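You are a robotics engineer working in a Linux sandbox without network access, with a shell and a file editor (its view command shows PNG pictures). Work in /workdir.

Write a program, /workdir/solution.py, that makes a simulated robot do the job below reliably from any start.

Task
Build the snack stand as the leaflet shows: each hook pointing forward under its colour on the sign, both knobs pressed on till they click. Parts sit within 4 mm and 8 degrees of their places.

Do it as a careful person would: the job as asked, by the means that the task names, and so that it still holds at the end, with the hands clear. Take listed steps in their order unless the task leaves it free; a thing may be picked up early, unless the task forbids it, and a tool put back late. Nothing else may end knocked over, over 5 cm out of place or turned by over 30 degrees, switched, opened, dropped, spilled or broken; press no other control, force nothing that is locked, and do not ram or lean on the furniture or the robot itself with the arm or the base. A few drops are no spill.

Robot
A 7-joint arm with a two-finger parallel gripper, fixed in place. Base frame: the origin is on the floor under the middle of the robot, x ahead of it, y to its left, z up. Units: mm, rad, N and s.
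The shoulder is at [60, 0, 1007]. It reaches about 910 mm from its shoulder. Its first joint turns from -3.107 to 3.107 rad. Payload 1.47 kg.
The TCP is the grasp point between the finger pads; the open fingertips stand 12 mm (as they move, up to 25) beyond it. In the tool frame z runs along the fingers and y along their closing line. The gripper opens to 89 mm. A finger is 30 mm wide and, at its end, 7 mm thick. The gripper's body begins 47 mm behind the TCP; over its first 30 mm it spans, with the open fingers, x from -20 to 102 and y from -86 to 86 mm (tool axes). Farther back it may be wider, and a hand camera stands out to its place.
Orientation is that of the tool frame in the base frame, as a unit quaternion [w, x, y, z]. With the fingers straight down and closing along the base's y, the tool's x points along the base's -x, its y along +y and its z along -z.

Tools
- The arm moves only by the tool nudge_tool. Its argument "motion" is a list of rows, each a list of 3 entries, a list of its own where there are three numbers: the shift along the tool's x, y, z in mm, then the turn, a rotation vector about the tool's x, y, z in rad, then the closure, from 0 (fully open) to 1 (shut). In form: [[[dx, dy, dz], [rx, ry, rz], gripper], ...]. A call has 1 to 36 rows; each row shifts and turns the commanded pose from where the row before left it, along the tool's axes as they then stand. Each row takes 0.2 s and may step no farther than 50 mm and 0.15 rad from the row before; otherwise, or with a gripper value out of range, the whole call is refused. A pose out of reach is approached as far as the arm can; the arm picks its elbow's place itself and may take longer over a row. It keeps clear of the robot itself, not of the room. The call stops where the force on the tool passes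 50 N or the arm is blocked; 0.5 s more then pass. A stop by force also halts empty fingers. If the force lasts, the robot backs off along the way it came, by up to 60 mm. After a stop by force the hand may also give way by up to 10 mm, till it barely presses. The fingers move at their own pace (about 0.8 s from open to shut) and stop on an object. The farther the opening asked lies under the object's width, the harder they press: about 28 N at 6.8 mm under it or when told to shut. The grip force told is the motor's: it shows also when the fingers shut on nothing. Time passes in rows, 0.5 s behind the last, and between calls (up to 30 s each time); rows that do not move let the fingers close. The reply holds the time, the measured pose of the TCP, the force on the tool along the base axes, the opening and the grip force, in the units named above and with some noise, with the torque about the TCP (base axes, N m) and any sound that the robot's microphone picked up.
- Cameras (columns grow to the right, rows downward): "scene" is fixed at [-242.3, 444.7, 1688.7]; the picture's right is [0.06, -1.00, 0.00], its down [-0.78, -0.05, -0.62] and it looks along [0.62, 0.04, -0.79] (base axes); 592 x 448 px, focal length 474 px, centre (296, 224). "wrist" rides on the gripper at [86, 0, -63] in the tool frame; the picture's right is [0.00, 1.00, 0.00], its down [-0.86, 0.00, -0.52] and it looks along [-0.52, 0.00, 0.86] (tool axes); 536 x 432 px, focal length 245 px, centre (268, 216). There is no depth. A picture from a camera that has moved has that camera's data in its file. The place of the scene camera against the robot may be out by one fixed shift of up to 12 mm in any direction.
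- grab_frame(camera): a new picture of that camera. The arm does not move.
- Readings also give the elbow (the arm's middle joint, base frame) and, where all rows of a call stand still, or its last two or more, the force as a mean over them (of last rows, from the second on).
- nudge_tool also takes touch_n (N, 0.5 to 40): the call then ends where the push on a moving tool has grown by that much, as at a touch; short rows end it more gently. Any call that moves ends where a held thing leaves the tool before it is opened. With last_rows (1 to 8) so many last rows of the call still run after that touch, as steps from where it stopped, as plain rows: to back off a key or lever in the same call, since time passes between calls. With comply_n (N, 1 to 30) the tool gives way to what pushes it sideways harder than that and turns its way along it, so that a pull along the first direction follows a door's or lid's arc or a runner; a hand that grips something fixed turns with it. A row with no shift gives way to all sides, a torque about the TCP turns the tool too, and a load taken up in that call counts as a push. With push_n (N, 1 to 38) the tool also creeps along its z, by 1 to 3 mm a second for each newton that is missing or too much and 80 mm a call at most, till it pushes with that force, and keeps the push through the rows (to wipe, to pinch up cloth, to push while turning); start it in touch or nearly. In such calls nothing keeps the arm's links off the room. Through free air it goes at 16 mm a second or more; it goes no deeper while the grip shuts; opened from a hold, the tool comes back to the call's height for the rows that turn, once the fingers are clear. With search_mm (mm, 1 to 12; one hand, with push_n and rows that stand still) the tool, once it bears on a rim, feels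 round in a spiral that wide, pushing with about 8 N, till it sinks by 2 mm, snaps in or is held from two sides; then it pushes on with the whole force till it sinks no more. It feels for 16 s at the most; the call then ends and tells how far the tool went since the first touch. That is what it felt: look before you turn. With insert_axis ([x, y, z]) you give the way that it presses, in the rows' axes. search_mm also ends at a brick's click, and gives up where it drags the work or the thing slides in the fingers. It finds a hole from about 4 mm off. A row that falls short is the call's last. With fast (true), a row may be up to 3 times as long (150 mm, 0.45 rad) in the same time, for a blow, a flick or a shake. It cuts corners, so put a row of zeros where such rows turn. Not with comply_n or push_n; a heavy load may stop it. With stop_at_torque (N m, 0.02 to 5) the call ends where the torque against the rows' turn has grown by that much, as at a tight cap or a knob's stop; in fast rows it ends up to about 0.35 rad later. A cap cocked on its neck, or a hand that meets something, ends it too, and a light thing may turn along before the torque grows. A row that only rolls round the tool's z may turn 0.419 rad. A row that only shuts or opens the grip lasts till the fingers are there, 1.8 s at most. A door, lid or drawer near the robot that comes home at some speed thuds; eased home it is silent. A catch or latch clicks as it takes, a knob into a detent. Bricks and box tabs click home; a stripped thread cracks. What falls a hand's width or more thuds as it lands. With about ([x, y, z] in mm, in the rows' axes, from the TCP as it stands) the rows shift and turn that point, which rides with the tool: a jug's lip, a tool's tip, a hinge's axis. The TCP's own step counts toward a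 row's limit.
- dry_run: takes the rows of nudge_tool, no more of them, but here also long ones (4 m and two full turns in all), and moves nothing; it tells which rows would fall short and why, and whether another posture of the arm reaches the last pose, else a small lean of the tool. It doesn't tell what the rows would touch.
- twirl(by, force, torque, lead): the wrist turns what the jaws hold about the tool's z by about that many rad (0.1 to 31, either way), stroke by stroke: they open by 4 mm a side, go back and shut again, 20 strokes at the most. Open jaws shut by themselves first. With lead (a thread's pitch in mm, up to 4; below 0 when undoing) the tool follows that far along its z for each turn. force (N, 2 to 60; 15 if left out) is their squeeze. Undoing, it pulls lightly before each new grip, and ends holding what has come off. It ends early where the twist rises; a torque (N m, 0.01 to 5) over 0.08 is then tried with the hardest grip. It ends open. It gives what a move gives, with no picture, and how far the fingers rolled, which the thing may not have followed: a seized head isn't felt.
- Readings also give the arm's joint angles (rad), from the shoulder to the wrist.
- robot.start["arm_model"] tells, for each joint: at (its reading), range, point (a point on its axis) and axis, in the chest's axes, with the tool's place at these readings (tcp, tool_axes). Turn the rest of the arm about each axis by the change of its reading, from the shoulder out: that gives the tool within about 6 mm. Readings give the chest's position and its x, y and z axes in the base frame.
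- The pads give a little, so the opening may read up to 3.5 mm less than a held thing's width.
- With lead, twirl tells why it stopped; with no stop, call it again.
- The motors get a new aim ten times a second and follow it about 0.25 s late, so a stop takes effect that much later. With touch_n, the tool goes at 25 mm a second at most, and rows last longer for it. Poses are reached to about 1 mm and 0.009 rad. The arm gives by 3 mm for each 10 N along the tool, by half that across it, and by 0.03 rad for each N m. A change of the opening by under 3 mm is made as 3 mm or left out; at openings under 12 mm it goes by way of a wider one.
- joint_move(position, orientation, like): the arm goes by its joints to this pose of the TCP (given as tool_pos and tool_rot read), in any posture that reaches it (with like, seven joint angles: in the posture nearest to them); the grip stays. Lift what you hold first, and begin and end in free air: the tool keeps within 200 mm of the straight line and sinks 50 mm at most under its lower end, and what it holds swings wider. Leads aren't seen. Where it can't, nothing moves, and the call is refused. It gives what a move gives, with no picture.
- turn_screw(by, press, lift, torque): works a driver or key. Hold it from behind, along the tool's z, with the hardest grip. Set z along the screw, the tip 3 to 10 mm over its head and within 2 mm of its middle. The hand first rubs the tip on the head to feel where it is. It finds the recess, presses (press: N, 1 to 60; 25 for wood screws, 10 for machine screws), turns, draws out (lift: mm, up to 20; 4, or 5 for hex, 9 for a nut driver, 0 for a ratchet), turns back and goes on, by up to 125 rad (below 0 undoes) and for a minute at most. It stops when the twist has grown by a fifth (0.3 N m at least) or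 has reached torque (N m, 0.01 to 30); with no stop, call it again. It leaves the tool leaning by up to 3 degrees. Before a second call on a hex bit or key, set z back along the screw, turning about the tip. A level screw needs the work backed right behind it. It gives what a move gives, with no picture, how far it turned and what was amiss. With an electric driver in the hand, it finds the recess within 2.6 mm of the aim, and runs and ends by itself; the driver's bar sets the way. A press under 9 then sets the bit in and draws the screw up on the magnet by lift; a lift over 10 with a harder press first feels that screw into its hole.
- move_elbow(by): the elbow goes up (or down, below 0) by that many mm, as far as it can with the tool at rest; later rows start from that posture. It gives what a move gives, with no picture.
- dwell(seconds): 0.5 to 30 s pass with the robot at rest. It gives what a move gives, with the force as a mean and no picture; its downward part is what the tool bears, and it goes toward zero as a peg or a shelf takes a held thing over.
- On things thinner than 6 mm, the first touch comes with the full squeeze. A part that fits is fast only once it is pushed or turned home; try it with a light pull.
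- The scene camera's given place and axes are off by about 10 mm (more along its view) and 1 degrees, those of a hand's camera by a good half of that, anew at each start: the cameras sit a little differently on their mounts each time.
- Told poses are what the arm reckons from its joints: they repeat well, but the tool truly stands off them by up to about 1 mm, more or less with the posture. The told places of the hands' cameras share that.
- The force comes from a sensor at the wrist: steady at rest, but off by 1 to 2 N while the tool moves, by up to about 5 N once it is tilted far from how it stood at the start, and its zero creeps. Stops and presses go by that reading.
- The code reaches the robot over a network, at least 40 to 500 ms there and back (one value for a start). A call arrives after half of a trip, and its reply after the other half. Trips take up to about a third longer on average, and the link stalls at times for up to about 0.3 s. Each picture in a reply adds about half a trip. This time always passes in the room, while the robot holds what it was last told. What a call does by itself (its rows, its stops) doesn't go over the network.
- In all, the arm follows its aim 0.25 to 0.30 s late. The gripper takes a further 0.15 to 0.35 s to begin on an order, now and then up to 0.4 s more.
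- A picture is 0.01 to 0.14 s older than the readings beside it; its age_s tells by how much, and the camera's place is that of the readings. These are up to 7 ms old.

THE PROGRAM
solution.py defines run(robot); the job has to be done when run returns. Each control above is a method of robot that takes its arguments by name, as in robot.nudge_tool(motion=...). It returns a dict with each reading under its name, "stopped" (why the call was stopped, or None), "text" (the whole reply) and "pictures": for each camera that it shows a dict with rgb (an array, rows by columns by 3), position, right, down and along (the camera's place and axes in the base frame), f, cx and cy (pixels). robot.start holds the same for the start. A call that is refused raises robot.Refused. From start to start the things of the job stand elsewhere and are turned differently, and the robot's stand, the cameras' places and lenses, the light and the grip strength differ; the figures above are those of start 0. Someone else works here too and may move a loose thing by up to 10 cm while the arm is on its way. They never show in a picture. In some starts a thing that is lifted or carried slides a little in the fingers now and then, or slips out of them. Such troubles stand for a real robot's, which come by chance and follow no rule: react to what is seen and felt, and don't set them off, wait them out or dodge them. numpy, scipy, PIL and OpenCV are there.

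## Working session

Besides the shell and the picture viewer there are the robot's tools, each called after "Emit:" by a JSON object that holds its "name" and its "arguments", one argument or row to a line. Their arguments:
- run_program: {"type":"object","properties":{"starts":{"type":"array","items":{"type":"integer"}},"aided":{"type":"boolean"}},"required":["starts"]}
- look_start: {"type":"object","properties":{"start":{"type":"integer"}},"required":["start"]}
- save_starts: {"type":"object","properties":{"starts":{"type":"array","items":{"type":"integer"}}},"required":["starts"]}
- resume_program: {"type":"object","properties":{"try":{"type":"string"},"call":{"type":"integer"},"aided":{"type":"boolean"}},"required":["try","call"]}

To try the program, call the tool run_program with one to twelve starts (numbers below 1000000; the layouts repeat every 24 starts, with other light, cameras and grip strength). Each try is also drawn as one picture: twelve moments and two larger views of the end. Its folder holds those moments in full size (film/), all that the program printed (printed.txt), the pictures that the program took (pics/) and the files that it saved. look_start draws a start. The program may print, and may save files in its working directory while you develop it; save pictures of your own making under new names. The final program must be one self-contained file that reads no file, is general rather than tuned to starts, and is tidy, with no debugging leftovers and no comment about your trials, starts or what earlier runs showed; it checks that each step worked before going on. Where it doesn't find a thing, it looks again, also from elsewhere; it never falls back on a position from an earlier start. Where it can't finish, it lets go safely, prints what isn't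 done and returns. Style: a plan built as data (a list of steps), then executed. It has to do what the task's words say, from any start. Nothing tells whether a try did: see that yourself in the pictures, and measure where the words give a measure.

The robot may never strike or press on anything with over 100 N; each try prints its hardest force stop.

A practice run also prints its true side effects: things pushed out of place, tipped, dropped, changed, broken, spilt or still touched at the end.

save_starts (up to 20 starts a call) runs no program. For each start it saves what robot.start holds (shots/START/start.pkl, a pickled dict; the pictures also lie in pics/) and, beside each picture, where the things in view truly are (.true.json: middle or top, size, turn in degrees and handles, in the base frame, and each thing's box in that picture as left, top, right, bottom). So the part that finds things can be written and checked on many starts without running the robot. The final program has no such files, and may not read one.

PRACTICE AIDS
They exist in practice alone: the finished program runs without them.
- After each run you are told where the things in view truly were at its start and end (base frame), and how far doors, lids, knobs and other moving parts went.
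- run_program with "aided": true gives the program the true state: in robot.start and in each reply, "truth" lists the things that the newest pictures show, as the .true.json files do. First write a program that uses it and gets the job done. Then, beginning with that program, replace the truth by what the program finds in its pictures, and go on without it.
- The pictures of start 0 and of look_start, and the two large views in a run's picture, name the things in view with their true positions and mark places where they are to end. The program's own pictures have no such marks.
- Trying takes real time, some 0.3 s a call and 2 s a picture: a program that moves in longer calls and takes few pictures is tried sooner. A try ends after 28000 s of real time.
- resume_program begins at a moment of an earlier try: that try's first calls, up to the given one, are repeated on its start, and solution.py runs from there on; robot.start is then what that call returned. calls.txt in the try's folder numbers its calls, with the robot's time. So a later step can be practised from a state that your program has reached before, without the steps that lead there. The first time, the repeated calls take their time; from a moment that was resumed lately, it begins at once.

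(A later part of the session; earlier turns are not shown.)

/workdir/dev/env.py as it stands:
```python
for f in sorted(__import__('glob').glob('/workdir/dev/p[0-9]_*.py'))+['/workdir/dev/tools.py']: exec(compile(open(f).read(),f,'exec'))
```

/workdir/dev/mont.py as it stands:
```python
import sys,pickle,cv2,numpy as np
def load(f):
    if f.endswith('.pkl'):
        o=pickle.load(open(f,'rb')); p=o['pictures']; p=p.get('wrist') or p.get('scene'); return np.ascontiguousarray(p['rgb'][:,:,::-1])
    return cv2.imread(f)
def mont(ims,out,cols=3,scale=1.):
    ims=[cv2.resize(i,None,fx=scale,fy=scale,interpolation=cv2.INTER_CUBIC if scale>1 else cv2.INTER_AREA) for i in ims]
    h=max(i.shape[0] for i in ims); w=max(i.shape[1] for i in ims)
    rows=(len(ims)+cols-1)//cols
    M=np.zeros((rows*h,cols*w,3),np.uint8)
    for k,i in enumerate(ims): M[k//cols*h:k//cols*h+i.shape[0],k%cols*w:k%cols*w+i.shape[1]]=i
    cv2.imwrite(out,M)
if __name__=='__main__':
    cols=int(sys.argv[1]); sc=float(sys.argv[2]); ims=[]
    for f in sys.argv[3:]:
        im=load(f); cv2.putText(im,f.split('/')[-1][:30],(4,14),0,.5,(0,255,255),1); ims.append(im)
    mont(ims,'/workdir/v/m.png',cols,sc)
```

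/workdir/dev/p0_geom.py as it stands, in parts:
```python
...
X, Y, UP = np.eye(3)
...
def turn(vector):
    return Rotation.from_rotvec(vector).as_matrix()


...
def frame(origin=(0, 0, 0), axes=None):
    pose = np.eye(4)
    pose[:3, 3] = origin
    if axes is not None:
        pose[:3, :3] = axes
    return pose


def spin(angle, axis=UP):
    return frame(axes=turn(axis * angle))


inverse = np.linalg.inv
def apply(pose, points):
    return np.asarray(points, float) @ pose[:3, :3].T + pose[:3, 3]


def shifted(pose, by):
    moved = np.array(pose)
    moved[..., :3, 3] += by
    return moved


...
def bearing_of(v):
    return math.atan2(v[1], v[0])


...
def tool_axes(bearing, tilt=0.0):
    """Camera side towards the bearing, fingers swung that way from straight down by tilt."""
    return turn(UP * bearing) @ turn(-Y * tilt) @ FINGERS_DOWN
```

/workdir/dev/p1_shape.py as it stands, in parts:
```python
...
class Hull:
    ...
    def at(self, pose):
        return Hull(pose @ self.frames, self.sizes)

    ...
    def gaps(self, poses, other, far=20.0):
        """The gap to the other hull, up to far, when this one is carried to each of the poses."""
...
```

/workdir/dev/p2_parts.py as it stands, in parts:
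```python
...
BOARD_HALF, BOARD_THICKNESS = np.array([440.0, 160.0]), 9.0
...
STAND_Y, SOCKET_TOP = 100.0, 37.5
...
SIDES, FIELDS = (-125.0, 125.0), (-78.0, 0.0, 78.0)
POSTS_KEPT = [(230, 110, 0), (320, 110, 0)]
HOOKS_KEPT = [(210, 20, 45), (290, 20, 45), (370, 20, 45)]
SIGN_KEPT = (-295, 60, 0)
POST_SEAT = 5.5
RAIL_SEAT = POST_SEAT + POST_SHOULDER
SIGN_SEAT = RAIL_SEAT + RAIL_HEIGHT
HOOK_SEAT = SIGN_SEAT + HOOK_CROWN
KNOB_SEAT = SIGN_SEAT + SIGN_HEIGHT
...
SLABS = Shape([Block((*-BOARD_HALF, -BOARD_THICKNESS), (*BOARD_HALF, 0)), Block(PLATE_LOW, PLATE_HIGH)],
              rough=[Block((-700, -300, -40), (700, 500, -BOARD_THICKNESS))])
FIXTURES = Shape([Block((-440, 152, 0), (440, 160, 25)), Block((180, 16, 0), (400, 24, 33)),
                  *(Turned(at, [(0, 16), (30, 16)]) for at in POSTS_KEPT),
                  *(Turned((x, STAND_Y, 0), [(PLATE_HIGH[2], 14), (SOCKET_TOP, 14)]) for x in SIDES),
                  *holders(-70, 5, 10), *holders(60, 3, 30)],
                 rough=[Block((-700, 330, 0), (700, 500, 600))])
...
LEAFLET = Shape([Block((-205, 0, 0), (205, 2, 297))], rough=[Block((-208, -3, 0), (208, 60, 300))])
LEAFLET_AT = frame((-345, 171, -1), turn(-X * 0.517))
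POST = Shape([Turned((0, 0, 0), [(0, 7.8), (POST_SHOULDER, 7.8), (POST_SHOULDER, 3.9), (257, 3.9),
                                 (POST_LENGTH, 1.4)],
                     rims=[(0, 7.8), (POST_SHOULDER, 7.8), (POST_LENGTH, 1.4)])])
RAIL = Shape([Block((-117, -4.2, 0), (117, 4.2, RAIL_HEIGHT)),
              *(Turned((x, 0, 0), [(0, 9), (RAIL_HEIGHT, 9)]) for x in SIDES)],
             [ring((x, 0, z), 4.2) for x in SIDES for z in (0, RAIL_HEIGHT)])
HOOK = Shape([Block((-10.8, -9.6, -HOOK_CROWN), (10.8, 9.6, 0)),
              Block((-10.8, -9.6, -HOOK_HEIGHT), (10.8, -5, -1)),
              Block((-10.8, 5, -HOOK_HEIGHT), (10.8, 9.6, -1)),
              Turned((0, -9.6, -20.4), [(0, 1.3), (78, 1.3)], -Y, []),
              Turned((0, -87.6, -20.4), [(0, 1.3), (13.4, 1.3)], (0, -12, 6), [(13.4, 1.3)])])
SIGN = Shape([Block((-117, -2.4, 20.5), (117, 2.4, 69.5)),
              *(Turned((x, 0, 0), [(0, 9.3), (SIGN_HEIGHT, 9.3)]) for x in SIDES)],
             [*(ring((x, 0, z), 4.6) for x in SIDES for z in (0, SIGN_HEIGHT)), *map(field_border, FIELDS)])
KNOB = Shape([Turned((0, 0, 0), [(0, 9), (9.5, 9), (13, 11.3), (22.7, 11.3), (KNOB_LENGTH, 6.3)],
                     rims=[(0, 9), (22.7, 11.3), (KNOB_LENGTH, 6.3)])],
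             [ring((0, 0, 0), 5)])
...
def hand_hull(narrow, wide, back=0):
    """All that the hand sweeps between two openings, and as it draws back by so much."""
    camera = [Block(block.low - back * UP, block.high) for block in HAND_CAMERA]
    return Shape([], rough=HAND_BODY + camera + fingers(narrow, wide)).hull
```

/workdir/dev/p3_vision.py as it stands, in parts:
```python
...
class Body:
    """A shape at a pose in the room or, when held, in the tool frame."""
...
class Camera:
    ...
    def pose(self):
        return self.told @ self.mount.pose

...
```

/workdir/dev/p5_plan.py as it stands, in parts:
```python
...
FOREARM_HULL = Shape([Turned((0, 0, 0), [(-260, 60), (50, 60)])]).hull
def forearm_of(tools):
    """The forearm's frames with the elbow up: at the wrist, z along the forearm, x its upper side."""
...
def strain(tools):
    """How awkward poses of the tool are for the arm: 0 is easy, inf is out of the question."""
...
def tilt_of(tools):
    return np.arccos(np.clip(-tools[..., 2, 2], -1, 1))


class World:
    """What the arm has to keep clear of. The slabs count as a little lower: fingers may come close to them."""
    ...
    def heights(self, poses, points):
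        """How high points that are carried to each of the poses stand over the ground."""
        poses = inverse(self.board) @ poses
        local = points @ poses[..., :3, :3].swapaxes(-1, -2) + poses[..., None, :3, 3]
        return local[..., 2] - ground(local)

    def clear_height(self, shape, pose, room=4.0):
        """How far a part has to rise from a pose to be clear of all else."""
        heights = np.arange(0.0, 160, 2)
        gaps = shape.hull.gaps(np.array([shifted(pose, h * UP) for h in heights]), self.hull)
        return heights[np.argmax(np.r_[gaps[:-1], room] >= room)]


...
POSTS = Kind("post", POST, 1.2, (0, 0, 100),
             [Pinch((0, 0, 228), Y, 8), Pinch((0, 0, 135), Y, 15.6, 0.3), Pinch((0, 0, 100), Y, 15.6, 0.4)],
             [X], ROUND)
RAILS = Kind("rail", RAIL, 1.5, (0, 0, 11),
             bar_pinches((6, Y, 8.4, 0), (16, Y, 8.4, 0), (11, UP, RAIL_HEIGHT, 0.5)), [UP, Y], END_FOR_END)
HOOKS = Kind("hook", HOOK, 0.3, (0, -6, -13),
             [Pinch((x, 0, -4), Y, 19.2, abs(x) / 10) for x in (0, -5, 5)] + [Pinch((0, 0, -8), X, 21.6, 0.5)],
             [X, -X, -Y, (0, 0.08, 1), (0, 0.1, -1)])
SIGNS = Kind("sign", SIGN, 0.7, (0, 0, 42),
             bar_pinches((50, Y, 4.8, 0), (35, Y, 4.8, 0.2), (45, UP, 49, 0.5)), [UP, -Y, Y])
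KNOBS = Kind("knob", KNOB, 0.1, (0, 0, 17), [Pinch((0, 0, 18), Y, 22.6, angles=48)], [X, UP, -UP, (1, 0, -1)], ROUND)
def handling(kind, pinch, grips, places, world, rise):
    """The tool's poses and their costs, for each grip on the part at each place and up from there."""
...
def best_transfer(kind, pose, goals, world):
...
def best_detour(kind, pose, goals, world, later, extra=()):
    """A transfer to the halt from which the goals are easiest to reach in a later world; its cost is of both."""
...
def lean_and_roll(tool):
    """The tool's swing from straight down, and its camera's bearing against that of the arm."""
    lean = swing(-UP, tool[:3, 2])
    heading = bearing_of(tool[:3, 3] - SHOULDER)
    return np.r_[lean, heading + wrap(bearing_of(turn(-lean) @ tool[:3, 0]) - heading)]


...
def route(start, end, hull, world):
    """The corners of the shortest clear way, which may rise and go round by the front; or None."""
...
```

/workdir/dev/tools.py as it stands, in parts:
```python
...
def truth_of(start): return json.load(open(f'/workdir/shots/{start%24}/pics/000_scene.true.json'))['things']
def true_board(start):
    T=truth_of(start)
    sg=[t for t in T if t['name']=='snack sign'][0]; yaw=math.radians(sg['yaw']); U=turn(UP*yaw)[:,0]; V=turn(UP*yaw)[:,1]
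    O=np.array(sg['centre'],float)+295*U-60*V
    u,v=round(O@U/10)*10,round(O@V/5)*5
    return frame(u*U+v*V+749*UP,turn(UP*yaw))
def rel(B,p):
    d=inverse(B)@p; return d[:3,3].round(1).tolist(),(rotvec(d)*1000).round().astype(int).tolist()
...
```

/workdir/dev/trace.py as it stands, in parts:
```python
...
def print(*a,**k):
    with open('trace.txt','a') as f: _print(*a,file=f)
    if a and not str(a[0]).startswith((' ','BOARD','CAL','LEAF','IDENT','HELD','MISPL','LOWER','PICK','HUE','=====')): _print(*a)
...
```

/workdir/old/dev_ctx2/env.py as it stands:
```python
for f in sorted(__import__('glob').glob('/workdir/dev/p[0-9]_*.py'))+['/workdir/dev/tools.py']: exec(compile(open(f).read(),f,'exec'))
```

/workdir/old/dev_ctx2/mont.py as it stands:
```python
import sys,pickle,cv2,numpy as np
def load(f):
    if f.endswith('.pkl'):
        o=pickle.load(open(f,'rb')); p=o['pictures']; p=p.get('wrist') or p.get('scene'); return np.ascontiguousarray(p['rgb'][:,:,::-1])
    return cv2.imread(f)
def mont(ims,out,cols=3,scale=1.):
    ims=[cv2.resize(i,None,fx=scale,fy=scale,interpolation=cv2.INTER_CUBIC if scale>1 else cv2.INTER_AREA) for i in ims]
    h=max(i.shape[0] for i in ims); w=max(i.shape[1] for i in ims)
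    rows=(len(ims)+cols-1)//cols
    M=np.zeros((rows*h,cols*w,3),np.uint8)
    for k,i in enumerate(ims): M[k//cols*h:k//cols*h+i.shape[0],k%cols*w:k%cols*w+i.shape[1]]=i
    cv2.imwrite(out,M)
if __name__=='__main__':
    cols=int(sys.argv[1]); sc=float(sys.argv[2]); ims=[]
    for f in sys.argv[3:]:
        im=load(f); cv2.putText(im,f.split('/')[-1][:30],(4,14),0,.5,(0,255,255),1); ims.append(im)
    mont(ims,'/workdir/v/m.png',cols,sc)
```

```bash
cd /workdir/dev; cat > t_plan.py <<'E'
src=open('/tmp/t_plan.py').read() if False else None
exec(open('/workdir/dev/env.py').read())
def setup(n,flip=0):
    B=true_board(n); T=truth_of(n)
    fixed=[Body(LEAFLET,B@LEAFLET_AT)]
    parts=[(POSTS,Body(POST,B@frame(a))) for a in POSTS_KEPT]
    for t in T:
        if t['name']=='hook rail': parts.append((RAILS,Body(RAIL,frame([*t['centre'][:2],t['centre'][2]-11],turn(UP*math.radians(t['yaw']))))))
    parts+=[(HOOKS,Body(HOOK,B@frame(HOOKS_KEPT[k]))) for k in (2,0,1)]+[(SIGNS,Body(SIGN,B@frame(SIGN_KEPT)))]
    for t in T:
        if t['name']=='end knob':
            A=turn(UP*(math.radians(t['yaw'])+flip))@turn(Y*math.radians(t['tilt'])); parts.append((KNOBS,Body(KNOB,frame(np.array(t['centre'])+.3*UP-A[:,2]*14,A))))
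    seats=[(x,STAND_Y,POST_SEAT) for x in SIDES]+[(0,STAND_Y,RAIL_SEAT)]+[(x,STAND_Y,HOOK_SEAT) for x in FIELDS]+[(0,STAND_Y,SIGN_SEAT)]+[(x,STAND_Y,KNOB_SEAT) for x in SIDES]
    return B,fixed,parts,seats
def desc(B,tool):
    t=inverse(B)@tool; lr=lean_and_roll(tool)
    return f"{t[:3,3].round().astype(int).tolist()} tilt {tilt_of(tool):.2f} roll {lr[3]-bearing_of(B[:3,1]):.1f} s={strain(tool):.1f}"
def show(B,kind,p,tr,W,tag=''):
    put=tr.goal@tr.grip
    r0,r1=W.clear_height(kind.shape,p)+10,W.clear_height(kind.shape,tr.goal)+10
    hull=hand_hull(tr.pinch.width,tr.pinch.width)+kind.shape.hull.at(inverse(tr.grip))
    r=route(shifted(tr.take,r0*UP),shifted(put,r1*UP),hull,W)
    print(f"   {tag}{kind.name} c={tr.cost:.1f} {tr.pinch.point if kind is not KNOBS else ''} | {desc(B,tr.take)} | {desc(B,put)} route {None if r is None else len(r)}")
if __name__=='__main__':
  for n in map(int,sys.argv[1:]):
    B,fixed,parts,seats=setup(n%100,math.pi*(n>=100)); print('START',n,len(parts),B[:3,3].round())
    later=World(B,fixed+[Body(k.shape,B@frame(s)) for (k,_),s in zip(parts,seats) if k is not KNOBS])
    for (kind,p),seat in list(zip(parts,seats))[7:]:
        goals=B@frame(seat)@kind.twins
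        if not (np.abs(apply(inverse(B),p.middle)[:2])<BOARD_HALF-22).all() or best_transfer(kind,p.pose,goals,later).goal is None:
            W=World(B,fixed+[q for _,q in parts if q is not p]); d=best_detour(kind,p.pose,goals,W,later)
            if d.goal is None: print('   EARLY NONE',rel(B,p.pose))
            else: show(B,kind,p.pose,d,W,'early '); p.pose=d.goal
    for (kind,p),seat in zip(parts,seats):
        if kind is KNOBS or (kind in (RAILS,SIGNS) and n<100):
            W=World(B,fixed+[q for _,q in parts if q is not p]); goals=B@frame(seat)@kind.twins
            for _ in range(3):
                tr=best_transfer(kind,p.pose,goals,W)
                if tr.cost>7:
                    d=best_detour(kind,p.pose,goals,W,W,[B@frame(seat)@spin(math.pi)])
                    if d.cost<tr.cost: show(B,kind,p.pose,d,W,'detour '); p.pose=d.goal; continue
                if tr.goal is None: print('   NONE',kind.name,rel(B,p.pose))
                elif tr.cost>1.5: show(B,kind,p.pose,tr,W)
                break
        p.pose=B@frame(seat)
E
sed -i 1d t_plan.py; export OMP_NUM_THREADS=1; (python3 t_plan.py 2 102 12 112 19 119 > /tmp/a.txt &  python3 t_plan.py 23 123 18 118 17 117 5 105 > /tmp/b.txt; wait); cat /tmp/a.txt /tmp/b.txt
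```

```text
START 2 9 [435. -70. 749.]
   early knob c=5.2  | [186, -162, 26] tilt 0.00 roll -0.6 s=0.1 | [96, -100, 29] tilt 0.00 roll -1.6 s=0.2 route 2
   knob c=3.9  | [-73, -111, 28] tilt 0.13 roll 0.1 s=0.4 | [-142, 102, 285] tilt 1.44 roll -1.7 s=0.9 route 4
   knob c=3.0  | [89, -100, 29] tilt 0.00 roll -1.6 s=0.2 | [140, 96, 282] tilt 1.57 roll -1.8 s=0.8 route 2
START 102 9 [435. -70. 749.]
   early knob c=5.4  | [190, -156, 26] tilt 0.00 roll -0.6 s=0.1 | [96, -100, 29] tilt 0.00 roll 1.6 s=0.4 route 2
   knob c=4.0  | [-71, -135, 26] tilt 0.00 roll 0.1 s=1.1 | [-140, 102, 282] tilt 1.57 roll 1.4 s=0.7 route 2
   knob c=3.0  | [89, -100, 29] tilt 0.00 roll -1.6 s=0.2 | [140, 96, 282] tilt 1.57 roll -1.8 s=0.8 route 2
START 12 9 [485. -20. 749.]
   early knob c=5.3  | [-113, -153, 26] tilt 0.00 roll 1.3 s=0.5 | [-104, -100, 29] tilt 0.00 roll -1.6 s=0.2 route 2
   knob c=2.7  | [-113, -100, 28] tilt 0.13 roll 1.6 s=0.1 | [-121, 86, 284] tilt 1.44 roll 0.3 s=0.3 route 2
   knob c=3.6  | [37, -143, 26] tilt 0.00 roll -0.3 s=0.5 | [140, 96, 282] tilt 1.57 roll -1.8 s=1.0 route 2
START 112 9 [485. -20. 749.]
   early knob c=5.1  | [-121, -151, 26] tilt 0.00 roll 1.3 s=0.4 | [-100, -96, 29] tilt 0.00 roll -0.0 s=0.1 route 2
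   knob c=2.7  | [-100, -87, 28] tilt 0.13 roll -0.0 s=0.0 | [-121, 86, 284] tilt 1.44 roll 0.3 s=0.3 route 5
   knob c=3.3  | [45, -120, 28] tilt 0.13 roll -0.3 s=0.1 | [121, 83, 285] tilt 1.44 roll -0.3 s=0.3 route 4
START 19 9 [435.  80. 749.]
   early knob c=6.5  | [165, -142, 29] tilt 0.13 roll 1.6 s=0.6 | [-4, -100, 32] tilt 0.00 roll 1.6 s=0.5 route 2
   knob c=3.4  | [-121, -121, 26] tilt 0.00 roll 0.9 s=0.2 | [-129, 85, 282] tilt 1.57 roll -0.3 s=0.9 route 2
   knob c=3.1  | [-15, -100, 27] tilt 1.18 roll -1.6 s=1.2 | [135, 107, 287] tilt 0.39 roll -0.9 s=0.0 route 3
START 119 9 [435.  80. 749.]
   early knob c=6.4  | [175, -144, 29] tilt 0.13 roll -1.6 s=0.7 | [-5, -95, 32] tilt 0.13 roll 0.8 s=0.2 route 2
   knob c=3.4  | [-103, -135, 26] tilt 0.00 roll 0.9 s=0.3 | [-140, 96, 282] tilt 1.57 roll 1.8 s=0.8 route 2
   knob c=3.1  | [-9, -91, 28] tilt 0.13 roll 0.8 s=0.1 | [139, 102, 284] tilt 1.44 roll 1.7 s=0.9 route 2
START 23 9 [435. 130. 749.]
   knob c=3.8  | [194, -117, 26] tilt 0.00 roll -1.6 s=0.7 | [-127, 85, 282] tilt 1.57 roll -0.1 s=0.8 route 4
   knob c=3.7  | [105, -116, 26] tilt 0.00 roll -1.1 s=0.8 | [140, 104, 282] tilt 1.57 roll -1.3 s=0.7 route 2
START 123 9 [435. 130. 749.]
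   knob c=3.9  | [172, -117, 26] tilt 0.00 roll 1.5 s=0.8 | [-127, 85, 282] tilt 1.57 roll -0.1 s=0.8 route 3
   knob c=3.7  | [125, -106, 26] tilt 0.00 roll 2.0 s=0.8 | [140, 104, 282] tilt 1.57 roll -1.3 s=0.7 route 3
START 18 9 [286. 400. 749.]
   early knob c=4.5  | [156, -146, 26] tilt 0.00 roll 1.0 s=0.4 | [-3, -97, 29] tilt 0.00 roll 0.8 s=0.0 route 2
   knob c=2.2  | [-9, -91, 28] tilt 0.13 roll 0.8 s=0.0 | [-120, 87, 284] tilt 1.44 roll 0.4 s=0.1 route 2
   knob c=3.2  | [220, -112, 26] tilt 0.00 roll -0.9 s=0.1 | [116, 88, 282] tilt 1.57 roll -0.7 s=0.8 route 2
START 118 9 [286. 400. 749.]
   early knob c=4.7  | [163, -151, 26] tilt 0.00 roll 1.0 s=0.4 | [4, -100, 29] tilt 0.00 roll 1.6 s=0.0 route 2
   knob c=2.3  | [13, -100, 28] tilt 0.13 roll -1.6 s=0.1 | [-120, 87, 284] tilt 1.44 roll 0.4 s=0.1 route 2
   knob c=3.3  | [203, -125, 26] tilt 0.00 roll -0.9 s=0.2 | [140, 100, 282] tilt 1.57 roll -1.6 s=1.0 route 2
START 17 9 [357. 400. 749.]
   early knob c=4.2  | [143, -147, 26] tilt 0.00 roll -0.6 s=0.0 | [4, -100, 29] tilt 0.00 roll 1.6 s=0.0 route 2
   EARLY NONE ([-88.9, 165.9, 2.3], [-975, 1342, 975])
   knob c=2.2  | [13, -100, 28] tilt 0.13 roll -1.6 s=0.0 | [-121, 86, 284] tilt 1.44 roll 0.3 s=0.1 route 2
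   NONE knob ([-88.9, 165.9, 2.3], [-975, 1342, 975])
START 117 9 [357. 400. 749.]
   early knob c=4.1  | [147, -141, 26] tilt 0.00 roll -0.6 s=0.0 | [-3, -97, 29] tilt 0.00 roll 0.8 s=0.0 route 2
   EARLY NONE ([-80.2, 192.5, 2.3], [1437, 1044, -1437])
   knob c=2.2  | [-9, -91, 28] tilt 0.13 roll 0.8 s=0.0 | [-121, 86, 284] tilt 1.44 roll 0.3 s=0.1 route 3
   NONE knob ([-80.2, 192.5, 2.3], [1437, 1044, -1437])
START 5 9 [428. 329. 749.]
   early knob c=7.9  | [176, -196, 15] tilt 1.24 roll 0.9 s=1.5 | [107, -100, 33] tilt 0.52 roll 1.6 s=0.7 route 2
   knob c=3.1  | [-15, -130, 28] tilt 0.13 roll 2.2 s=0.2 | [-123, 83, 285] tilt 1.44 roll 0.1 s=0.1 route 2
   knob c=2.2  | [113, -100, 28] tilt 0.13 roll -1.6 s=0.0 | [121, 86, 284] tilt 1.44 roll -0.3 s=0.1 route 2
START 105 9 [428. 329. 749.]
   EARLY NONE ([169.7, -191.3, 14.5], [-2505, 838, 1142])
   knob c=2.8  | [5, -116, 26] tilt 0.00 roll -1.0 s=0.0 | [-123, 85, 282] tilt 1.57 roll 0.1 s=0.4 route 2
   NONE knob ([169.7, -191.3, 14.5], [-2505, 838, 1142])
```

```bash
cd /workdir/dev; cat > /tmp/t3.py <<'E'
__name__='x'; exec(open('/workdir/dev/t_plan.py').read())
for n,k in ((17,8),(5,7),(5,8)):
    B,fixed,parts,seats=setup(n); kind,p=parts[k]; W=World(B,fixed+[q for _,q in parts if q is not p])
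    print(n,rel(B,p.pose),apply(inverse(B),p.middle),'axis',B[:3,:3].T@p.pose[:3,2],'minh',W.heights(p.pose,KNOB.corners).min())
    pinch,grips,costs=kind.grips[0]
    tools,c=handling(kind,pinch,grips,p.pose@kind.twins,W,12)
    print(len(grips),np.isfinite(c).any(1).sum())
    for i in np.argsort(c.min(1)+costs)[:4]: print('   ',round(costs[i],2),c[i].min().round(2),desc(B,tools[i,c[i].argmin()]))
    if n==17:
        ax=p.pose[:3,2]; T=frame(apply(p.pose,(0,0,18))+15*UP,tool_axes(bearing_of(ax)))
        print(strain(T),[ (nm,pinch.hull(back=45).gaps(T,h)) for nm,h in (('leaf',fixed[0].hull),('fix',FIXTURES.hull.at(B)),('slab',SLABS.hull.at(shifted(B,-2*UP))))], FOREARM_HULL.gaps(forearm_of(T),W.hull))
E
OMP_NUM_THREADS=1 python3 /tmp/t3.py; cd ..; python3 dev/mont.py 2 1.3 shots/17/pics/000_scene.png shots/5/pics/000_scene.png
```

```text
17 ([-88.9, 165.9, 2.3], [-975, 1342, 975]) [-84.55 179.18   2.3 ] axis [0.31 0.95 0.  ] minh 0.05729632904172277
1152 0
    0.0 inf [-86, 176, 2] tilt 1.57 roll 2.8 s=1.9
    0.1 inf [-87, 171, 2] tilt 1.57 roll 2.8 s=1.9
    0.3 inf [-88, 169, 2] tilt 1.57 roll 2.8 s=1.9
    0.9 inf [-89, 166, 2] tilt 1.57 roll 2.8 s=1.9
0.2982794389099457 [('leaf', array([-10.58])), ('fix', array([-0.65])), ('slab', array([1.21]))] [20.]
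5 ([7.2, -114.7, 11.3], [1872, 590, -1872]) [  -4.24 -122.76   11.3 ] axis [-0.82 -0.57  0.  ] minh 0.057296329041720995
1152 72
    0.3 0.45 [-8, -125, 26] tilt 0.00 roll -1.0 s=0.0
    0.3 0.45 [-8, -125, 26] tilt 0.00 roll -1.0 s=0.0
    0.3 0.73 [-8, -125, 26] tilt 0.00 roll 2.2 s=0.3
    0.3 0.73 [-8, -125, 26] tilt 0.00 roll 2.2 s=0.3
5 ([152.8, -178.6, 14.5], [733, 2190, -334]) [ 161.22 -184.98    5.3 ] axis [ 0.6  -0.45 -0.66] minh 0.10731027970459195
1152 2
    1.18 2.57 [176, -196, 15] tilt 1.24 roll 0.9 s=1.5
    1.18 2.57 [176, -196, 15] tilt 1.24 roll 0.9 s=1.5
    0.28 inf [156, -181, 3] tilt 0.72 roll -2.2 s=1.1
    0.38 inf [153, -179, 7] tilt 0.72 roll -2.2 s=1.1
```

View /workdir/v/m.png

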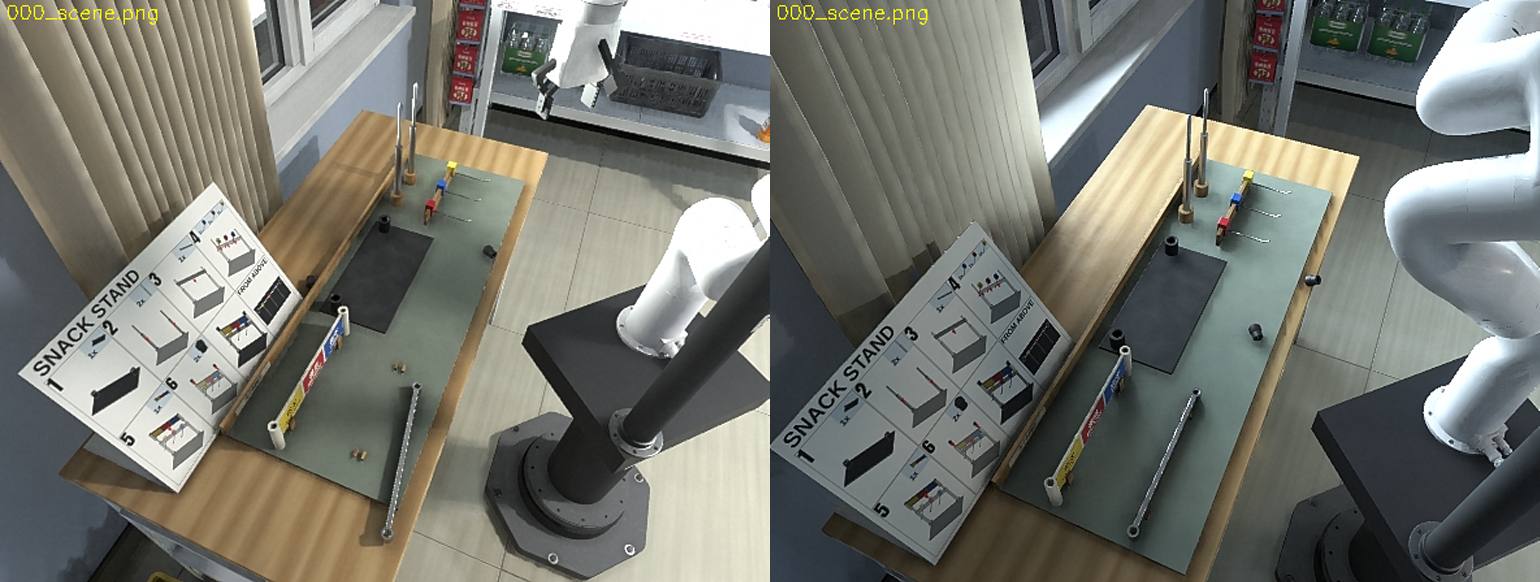

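```bash
cd /workdir; wc -l dev/p*.py; cat dev/build.sh
```

```text
   98 dev/p0_geom.py
  152 dev/p1_shape.py
  105 dev/p2_parts.py
  217 dev/p3_vision.py
   82 dev/p4_scan.py
  307 dev/p5_plan.py
   92 dev/p6_arm.py
  540 dev/p7_job.py
 1593 total
#!/bin/bash
# build.sh [extra files]: dev build with tracing;  build.sh final: the plain program
cd /workdir/dev
if [ "$1" = final ]; then cat p[0-9]_*.py > ../solution.py; else cat p[0-9]_*.py debug.py trace.py "$@" > ../solution.py; fi
python3 -c "exec(open('../solution.py').read())"
```

```bash
cd /workdir/dev; cat p0_geom.py p1_shape.py p2_parts.py
```

```text
"""Builds the snack stand: posts, rail, hooks, sign and knobs, in the leaflet's order.

Things are found by fitting the edges of their models to the pictures. Grips, routes and
viewpoints are chosen against the same models. Units are mm, rad and N; poses are 4 x 4 matrices.
"""

import copy
import itertools
import math
from contextlib import suppress
from dataclasses import dataclass, field
from functools import cache, cached_property, reduce
from typing import Callable

import cv2
import numpy as np
from scipy.spatial.transform import Rotation

# ---------------------------------------------------------------- geometry

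X, Y, UP = np.eye(3)
FINGERS_DOWN = np.diag([1.0, -1.0, -1.0])


def norm(v):
    return np.linalg.norm(v, axis=-1)


def dot(a, b):
    return (a * b).sum(-1)


def unit(v):
    return np.asarray(v, float) / np.maximum(norm(v), 1e-12)[..., None]


def wrap(angle):
    return (angle + math.pi) % math.tau - math.pi


def around(count):
    """So many angles, evenly spread over a full turn."""
    return np.arange(count) * math.tau / count


def turn(vector):
    return Rotation.from_rotvec(vector).as_matrix()


def rotvec(matrix):
    return Rotation.from_matrix(matrix[..., :3, :3]).as_rotvec()


def frame(origin=(0, 0, 0), axes=None):
    pose = np.eye(4)
    pose[:3, 3] = origin
    if axes is not None:
        pose[:3, :3] = axes
    return pose


def spin(angle, axis=UP):
    return frame(axes=turn(axis * angle))


inverse = np.linalg.inv


def apply(pose, points):
    return np.asarray(points, float) @ pose[:3, :3].T + pose[:3, 3]


def shifted(pose, by):
    moved = np.array(pose)
    moved[..., :3, 3] += by
    return moved


def turned_about(pose, point, angle):
    """A pose turned about the vertical through one of its points."""
    pivot = apply(pose, point)
    return frame(pivot) @ spin(angle) @ frame(-pivot) @ pose


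def bearing_of(v):
    return math.atan2(v[1], v[0])


def swing(start, end):
    """The shortest turn from one direction to another, as a rotation vector."""
    hinge = np.cross(start, end)
    return (unit(hinge) if norm(hinge) > 1e-9 else X) * math.atan2(norm(hinge), dot(start, end))


def tool_axes(bearing, tilt=0.0):
    """Camera side towards the bearing, fingers swung that way from straight down by tilt."""
    return turn(UP * bearing) @ turn(-Y * tilt) @ FINGERS_DOWN


# ---------------------------------------------------------------- shapes

SKIN = 0.2


class Block:
    """A box between two corners."""

    def __init__(self, low, high):
        self.low, self.high = np.array(low, float), np.array(high, float)

    def corners(self):
        return np.array([np.where(k, self.high, self.low) for k in np.ndindex(2, 2, 2)])

    def prisms(self):
        return [(frame((self.low + self.high) / 2), [*(self.high - self.low) / 2, 0])]

    def outline(self, eye):
        c = self.corners()
        return [c[[i, i + bit]] for i in range(8) for bit in (1, 2, 4) if not i & bit]

    def hides(self, points, eye):
        ray = eye - points
        ray[np.abs(ray) < 1e-9] = 1e-9
        a, b = (self.low + SKIN - points) / ray, (self.high - SKIN - points) / ray
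        return np.maximum(np.minimum(a, b).max(1), 0) < np.minimum(np.maximum(a, b).min(1), 1)


class Turned:
    """A solid of revolution; the profile lists (height, radius) along the axis."""

    def __init__(self, base, profile, axis=UP, rims=None):
        self.base, self.axis, self.profile = np.array(base, float), unit(axis), profile
        self.rims = profile if rims is None else rims
        self.side = unit(np.cross(self.axis, [0.36, 0.8, 0.1]))
        self.spans = [(a, b) for a, b in zip(profile, profile[1:]) if b[0] > a[0]]

    def circle(self, height, radius, count=25):
        angle = np.linspace(0, math.tau, count)[:, None]
        across = np.cos(angle) * self.side + np.sin(angle) * np.cross(self.axis, self.side)
        return self.base + height * self.axis + radius * across

    def corners(self):
        return np.vstack([self.circle(h, r, 13) for h, r in self.profile])

    def prisms(self):
        axes = turn(swing(UP, self.axis))
        return [(frame(self.base + self.axis * (h0 + h1) / 2, axes), [0, 0, (h1 - h0) / 2, max(r0, r1)])
                for (h0, r0), (h1, r1) in self.spans]

    def outline(self, eye):
        lines = [self.circle(h, r) for h, r in self.rims]
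        height = (eye - self.base) @ self.axis
        out = eye - self.base - height * self.axis
        for (h0, r0), (h1, r1) in self.spans:
            cos = (r0 + (r1 - r0) * (height - h0) / (h1 - h0)) / max(norm(out), 1e-9)
            if abs(cos) < 1:
                for sin in (math.sqrt(1 - cos * cos), -math.sqrt(1 - cos * cos)):
                    way = cos * unit(out) + sin * np.cross(self.axis, unit(out))
                    lines.append(self.base + np.outer([h0, h1], self.axis) + np.outer([r0, r1], way))
        return lines

    def hides(self, points, eye):
        start, ray = points - self.base, eye - points
        h, rise = start @ self.axis, ray @ self.axis + 1e-9
        start, ray = start - np.outer(h, self.axis), ray - np.outer(rise, self.axis)
        hidden = np.zeros(len(points), bool)
        for (h0, r0), (h1, r1) in self.spans:
            slope = (r1 - r0) / (h1 - h0)
            ta, tb = (h0 + SKIN - h) / rise, (h1 - SKIN - h) / rise
            t0, t1 = np.maximum(np.minimum(ta, tb), 0), np.minimum(np.maximum(ta, tb), 1)
            radius, growth = r0 - SKIN + slope * (h - h0), slope * rise
            a = dot(ray, ray) - growth ** 2 + 1e-12
            b = dot(start, ray) - radius * growth
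            c = dot(start, start) - radius ** 2
            for t in (t0, t1, np.clip(-b / a, t0, t1)):
                hidden |= (t0 < t1) & (a * t * t + 2 * b * t + c < 0)
        return hidden


@dataclass
class Hull:
    """Boxes and cylinders to keep apart: their frames, and their half sizes with their radius."""
    frames: np.ndarray
    sizes: np.ndarray

    def __add__(self, other):
        return Hull(np.concatenate([self.frames, other.frames]), np.concatenate([self.sizes, other.sizes]))

    def at(self, pose):
        return Hull(pose @ self.frames, self.sizes)

    @cached_property
    def bounds(self):
        return self.sizes[:, :3] + self.sizes[:, 3:] * [1, 1, 0]

    def gaps(self, poses, other, far=20.0):
        """The gap to the other hull, up to far, when this one is carried to each of the poses."""
        frames = np.reshape(poses, (-1, 1, 4, 4)) @ self.frames
        back = inverse(other.frames)[:, :3]
        local = (frames[..., 3] @ back.reshape(-1, 4).T).reshape(*frames.shape[:2], len(back), 3)
        rough = norm(np.maximum(np.abs(local) - other.bounds, 0)) - norm(self.bounds)[:, None]
        pose, own, its = np.nonzero(rough < far)
        a, b = frames[pose, own, :3].swapaxes(1, 2), other.frames[its, :3].swapaxes(1, 2)
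        crosses = np.cross(a[:, :3, None], b[:, None, :3]).reshape(-1, 9, 3)
        ways = unit(np.concatenate([a[:, :3], b[:, :3], crosses + 1e-6], 1))
        room = np.abs(dot(ways, (a - b)[:, 3:]))
        for axes, size in ((a[:, :3], self.sizes[own]), (b[:, :3], other.sizes[its])):
            cos = np.abs(ways @ axes.swapaxes(1, 2))
            room -= dot(cos, size[:, None, :3]) + size[:, 3:] * np.sqrt(np.maximum(1 - cos[..., 2] ** 2, 0))
        gaps = np.full(len(frames), far)
        np.minimum.at(gaps, pose, room.max(1, initial=-np.inf))
        return gaps


class Shape:
    """Solids, marks (polylines) that show on their faces, and rough solids with no known edges."""

    def __init__(self, solids, marks=(), rough=()):
        self.solids, self.bulk = list(solids), [*solids, *rough]
        self.marks = [np.array(m, float) for m in marks]
        self.corners = np.vstack([s.corners() for s in self.bulk])
        self.middle = (self.corners.min(0) + self.corners.max(0)) / 2
        self.radius = norm(self.corners - self.middle).max()
        self.hull = Hull(*map(np.array, zip(*(p for s in self.bulk for p in s.prisms()))))

    def outline(self, eye, pitch):
        """Points along the edges seen from the eye, pitch radians apart, with their tangents."""
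        points, tangents = [np.zeros((0, 3))], [np.zeros((0, 3))]
        for line in [e for s in self.solids for e in s.outline(eye)] + self.marks:
            legs = np.diff(line, axis=0)
            sight = line[:-1] + legs / 2 - eye
            seen = norm(np.cross(legs, sight)) / dot(sight, sight)
            run = np.r_[0, np.cumsum(seen + 1e-9)]
            count = min(int(run[-1] / pitch + 0.3), 40)
            at = (np.arange(count) + 0.5) * run[-1] / max(count, 1)
            leg = np.searchsorted(run, at) - 1
            points.append(line[leg] + legs[leg] * ((at - run[leg]) / np.diff(run)[leg])[:, None])
            tangents.append(unit(legs[leg]))
        return np.vstack(points), np.vstack(tangents)

    def hides(self, points, eye):
        near = norm(np.cross(unit(points - eye), self.middle - eye)) < self.radius
        if near.any():
            near[near] = np.any([solid.hides(points[near], eye) for solid in self.bulk], 0)
        return near


def ring(centre, radius):
    return Turned(centre, [(0, radius)]).circle(0, radius)


# ---------------------------------------------------------------- the kit
# The board's frame has its origin in the middle of its top, x to the right and y to the back.

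BOARD_HALF, BOARD_THICKNESS = np.array([440.0, 160.0]), 9.0
PLATE_LOW, PLATE_HIGH = np.array([-144.7, -14.5, 0]), np.array([144.7, 129.3, 5])
STAND_Y, SOCKET_TOP = 100.0, 37.5
POST_LENGTH, POST_SHOULDER = 263.0, 160.0
RAIL_HEIGHT, SIGN_HEIGHT, KNOB_LENGTH = 22.0, 70.0, 28.0
HOOK_CROWN, HOOK_HEIGHT = 12.0, 30.0
SIDES, FIELDS = (-125.0, 125.0), (-78.0, 0.0, 78.0)

POSTS_KEPT = [(230, 110, 0), (320, 110, 0)]
HOOKS_KEPT = [(210, 20, 45), (290, 20, 45), (370, 20, 45)]
SIGN_KEPT = (-295, 60, 0)

POST_SEAT = 5.5
RAIL_SEAT = POST_SEAT + POST_SHOULDER
SIGN_SEAT = RAIL_SEAT + RAIL_HEIGHT
HOOK_SEAT = SIGN_SEAT + HOOK_CROWN
KNOB_SEAT = SIGN_SEAT + SIGN_HEIGHT


def field_border(x):
    return [(x + side * 35.7, -2.5, z) for side, z in ((-1, 21.5), (1, 21.5), (1, 66), (-1, 66), (-1, 21.5))]


def rectangle(low, high):
    return [(a[0], b[1], 0) for a, b in ((low, low), (high, low), (high, high), (low, high), (low, low))]


def holders(y, gap, height):
    return [Block((x - 7, y + side * (gap + 2.5) - 2.5, 0), (x + 7, y + side * (gap + 2.5) + 2.5, height))
            for x in (-385, -205) for side in (-1, 1)]


def ground(points):
    """The height of the table, the board or the foot's plate at points of the board's frame."""
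    flat = points[..., :2]
    on_plate = ((flat > PLATE_LOW[:2]) & (flat < PLATE_HIGH[:2])).all(-1)
    return np.where((np.abs(flat) < BOARD_HALF).all(-1), on_plate * PLATE_HIGH[2], -BOARD_THICKNESS)


SLABS = Shape([Block((*-BOARD_HALF, -BOARD_THICKNESS), (*BOARD_HALF, 0)), Block(PLATE_LOW, PLATE_HIGH)],
              rough=[Block((-700, -300, -40), (700, 500, -BOARD_THICKNESS))])
FIXTURES = Shape([Block((-440, 152, 0), (440, 160, 25)), Block((180, 16, 0), (400, 24, 33)),
                  *(Turned(at, [(0, 16), (30, 16)]) for at in POSTS_KEPT),
                  *(Turned((x, STAND_Y, 0), [(PLATE_HIGH[2], 14), (SOCKET_TOP, 14)]) for x in SIDES),
                  *holders(-70, 5, 10), *holders(60, 3, 30)],
                 rough=[Block((-700, 330, 0), (700, 500, 600))])
BOARD = Shape(SLABS.solids + FIXTURES.solids,
              [ring((x, STAND_Y, SOCKET_TOP), r) for x in SIDES for r in (8.3, 10.1)])
BOARD_PLAN = Shape([], [rectangle(-BOARD_HALF, (440, 152)), *[rectangle(PLATE_LOW, PLATE_HIGH)] * 2],
                   [Block((*-BOARD_HALF, -BOARD_THICKNESS), (*BOARD_HALF, -1))])
LEAFLET = Shape([Block((-205, 0, 0), (205, 2, 297))], rough=[Block((-208, -3, 0), (208, 60, 300))])
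LEAFLET_AT = frame((-345, 171, -1), turn(-X * 0.517))

POST = Shape([Turned((0, 0, 0), [(0, 7.8), (POST_SHOULDER, 7.8), (POST_SHOULDER, 3.9), (257, 3.9),
                                 (POST_LENGTH, 1.4)],
                     rims=[(0, 7.8), (POST_SHOULDER, 7.8), (POST_LENGTH, 1.4)])])
RAIL = Shape([Block((-117, -4.2, 0), (117, 4.2, RAIL_HEIGHT)),
              *(Turned((x, 0, 0), [(0, 9), (RAIL_HEIGHT, 9)]) for x in SIDES)],
             [ring((x, 0, z), 4.2) for x in SIDES for z in (0, RAIL_HEIGHT)])
HOOK = Shape([Block((-10.8, -9.6, -HOOK_CROWN), (10.8, 9.6, 0)),
              Block((-10.8, -9.6, -HOOK_HEIGHT), (10.8, -5, -1)),
              Block((-10.8, 5, -HOOK_HEIGHT), (10.8, 9.6, -1)),
              Turned((0, -9.6, -20.4), [(0, 1.3), (78, 1.3)], -Y, []),
              Turned((0, -87.6, -20.4), [(0, 1.3), (13.4, 1.3)], (0, -12, 6), [(13.4, 1.3)])])
SIGN = Shape([Block((-117, -2.4, 20.5), (117, 2.4, 69.5)),
              *(Turned((x, 0, 0), [(0, 9.3), (SIGN_HEIGHT, 9.3)]) for x in SIDES)],
             [*(ring((x, 0, z), 4.6) for x in SIDES for z in (0, SIGN_HEIGHT)), *map(field_border, FIELDS)])
KNOB = Shape([Turned((0, 0, 0), [(0, 9), (9.5, 9), (13, 11.3), (22.7, 11.3), (KNOB_LENGTH, 6.3)],
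                     rims=[(0, 9), (22.7, 11.3), (KNOB_LENGTH, 6.3)])],
             [ring((0, 0, 0), 5)])

# ---------------------------------------------------------------- the hand, in the tool frame

FULL_OPENING = 88.8
HAND_BODY = [Block((-22, -50, -80), (22, 50, -46)), Block((-34, -50, -150), (34, 50, -80)),
             Block((-50, -19, -120), (-22, 19, -78)), Turned((0, 0, 0), [(-300, 55), (-150, 55)])]
HAND_CAMERA = [Block((74, -14, -92), (104, 14, -52)), Block((30, -6, -122), (76, 6, -78))]
FINGER = ((15, 7, 0, 9), (15, 13, 9, 40), (12, 24, 36, 55), (7, 48, 52, 100))


def finger_reach(opening):
    """How far the fingertips stand beyond the TCP."""
    return 25 - 13 * (opening / FULL_OPENING) ** 2


def fingers(narrow, wide):
    """Blocks round all that the fingers sweep between two openings."""
    blocks = []
    for (half_width, thickness, front, back), side in itertools.product(FINGER, (-1, 1)):
        inner, outer = sorted((side * narrow / 2, side * (wide / 2 + thickness)))
        blocks.append(Block((-half_width, inner, finger_reach(wide) - back),
                            (half_width, outer, finger_reach(narrow) - front)))
    return blocks


@cache
def hand_hull(narrow, wide, back=0):
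    """All that the hand sweeps between two openings, and as it draws back by so much."""
    camera = [Block(block.low - back * UP, block.high) for block in HAND_CAMERA]
    return Shape([], rough=HAND_BODY + camera + fingers(narrow, wide)).hull
```

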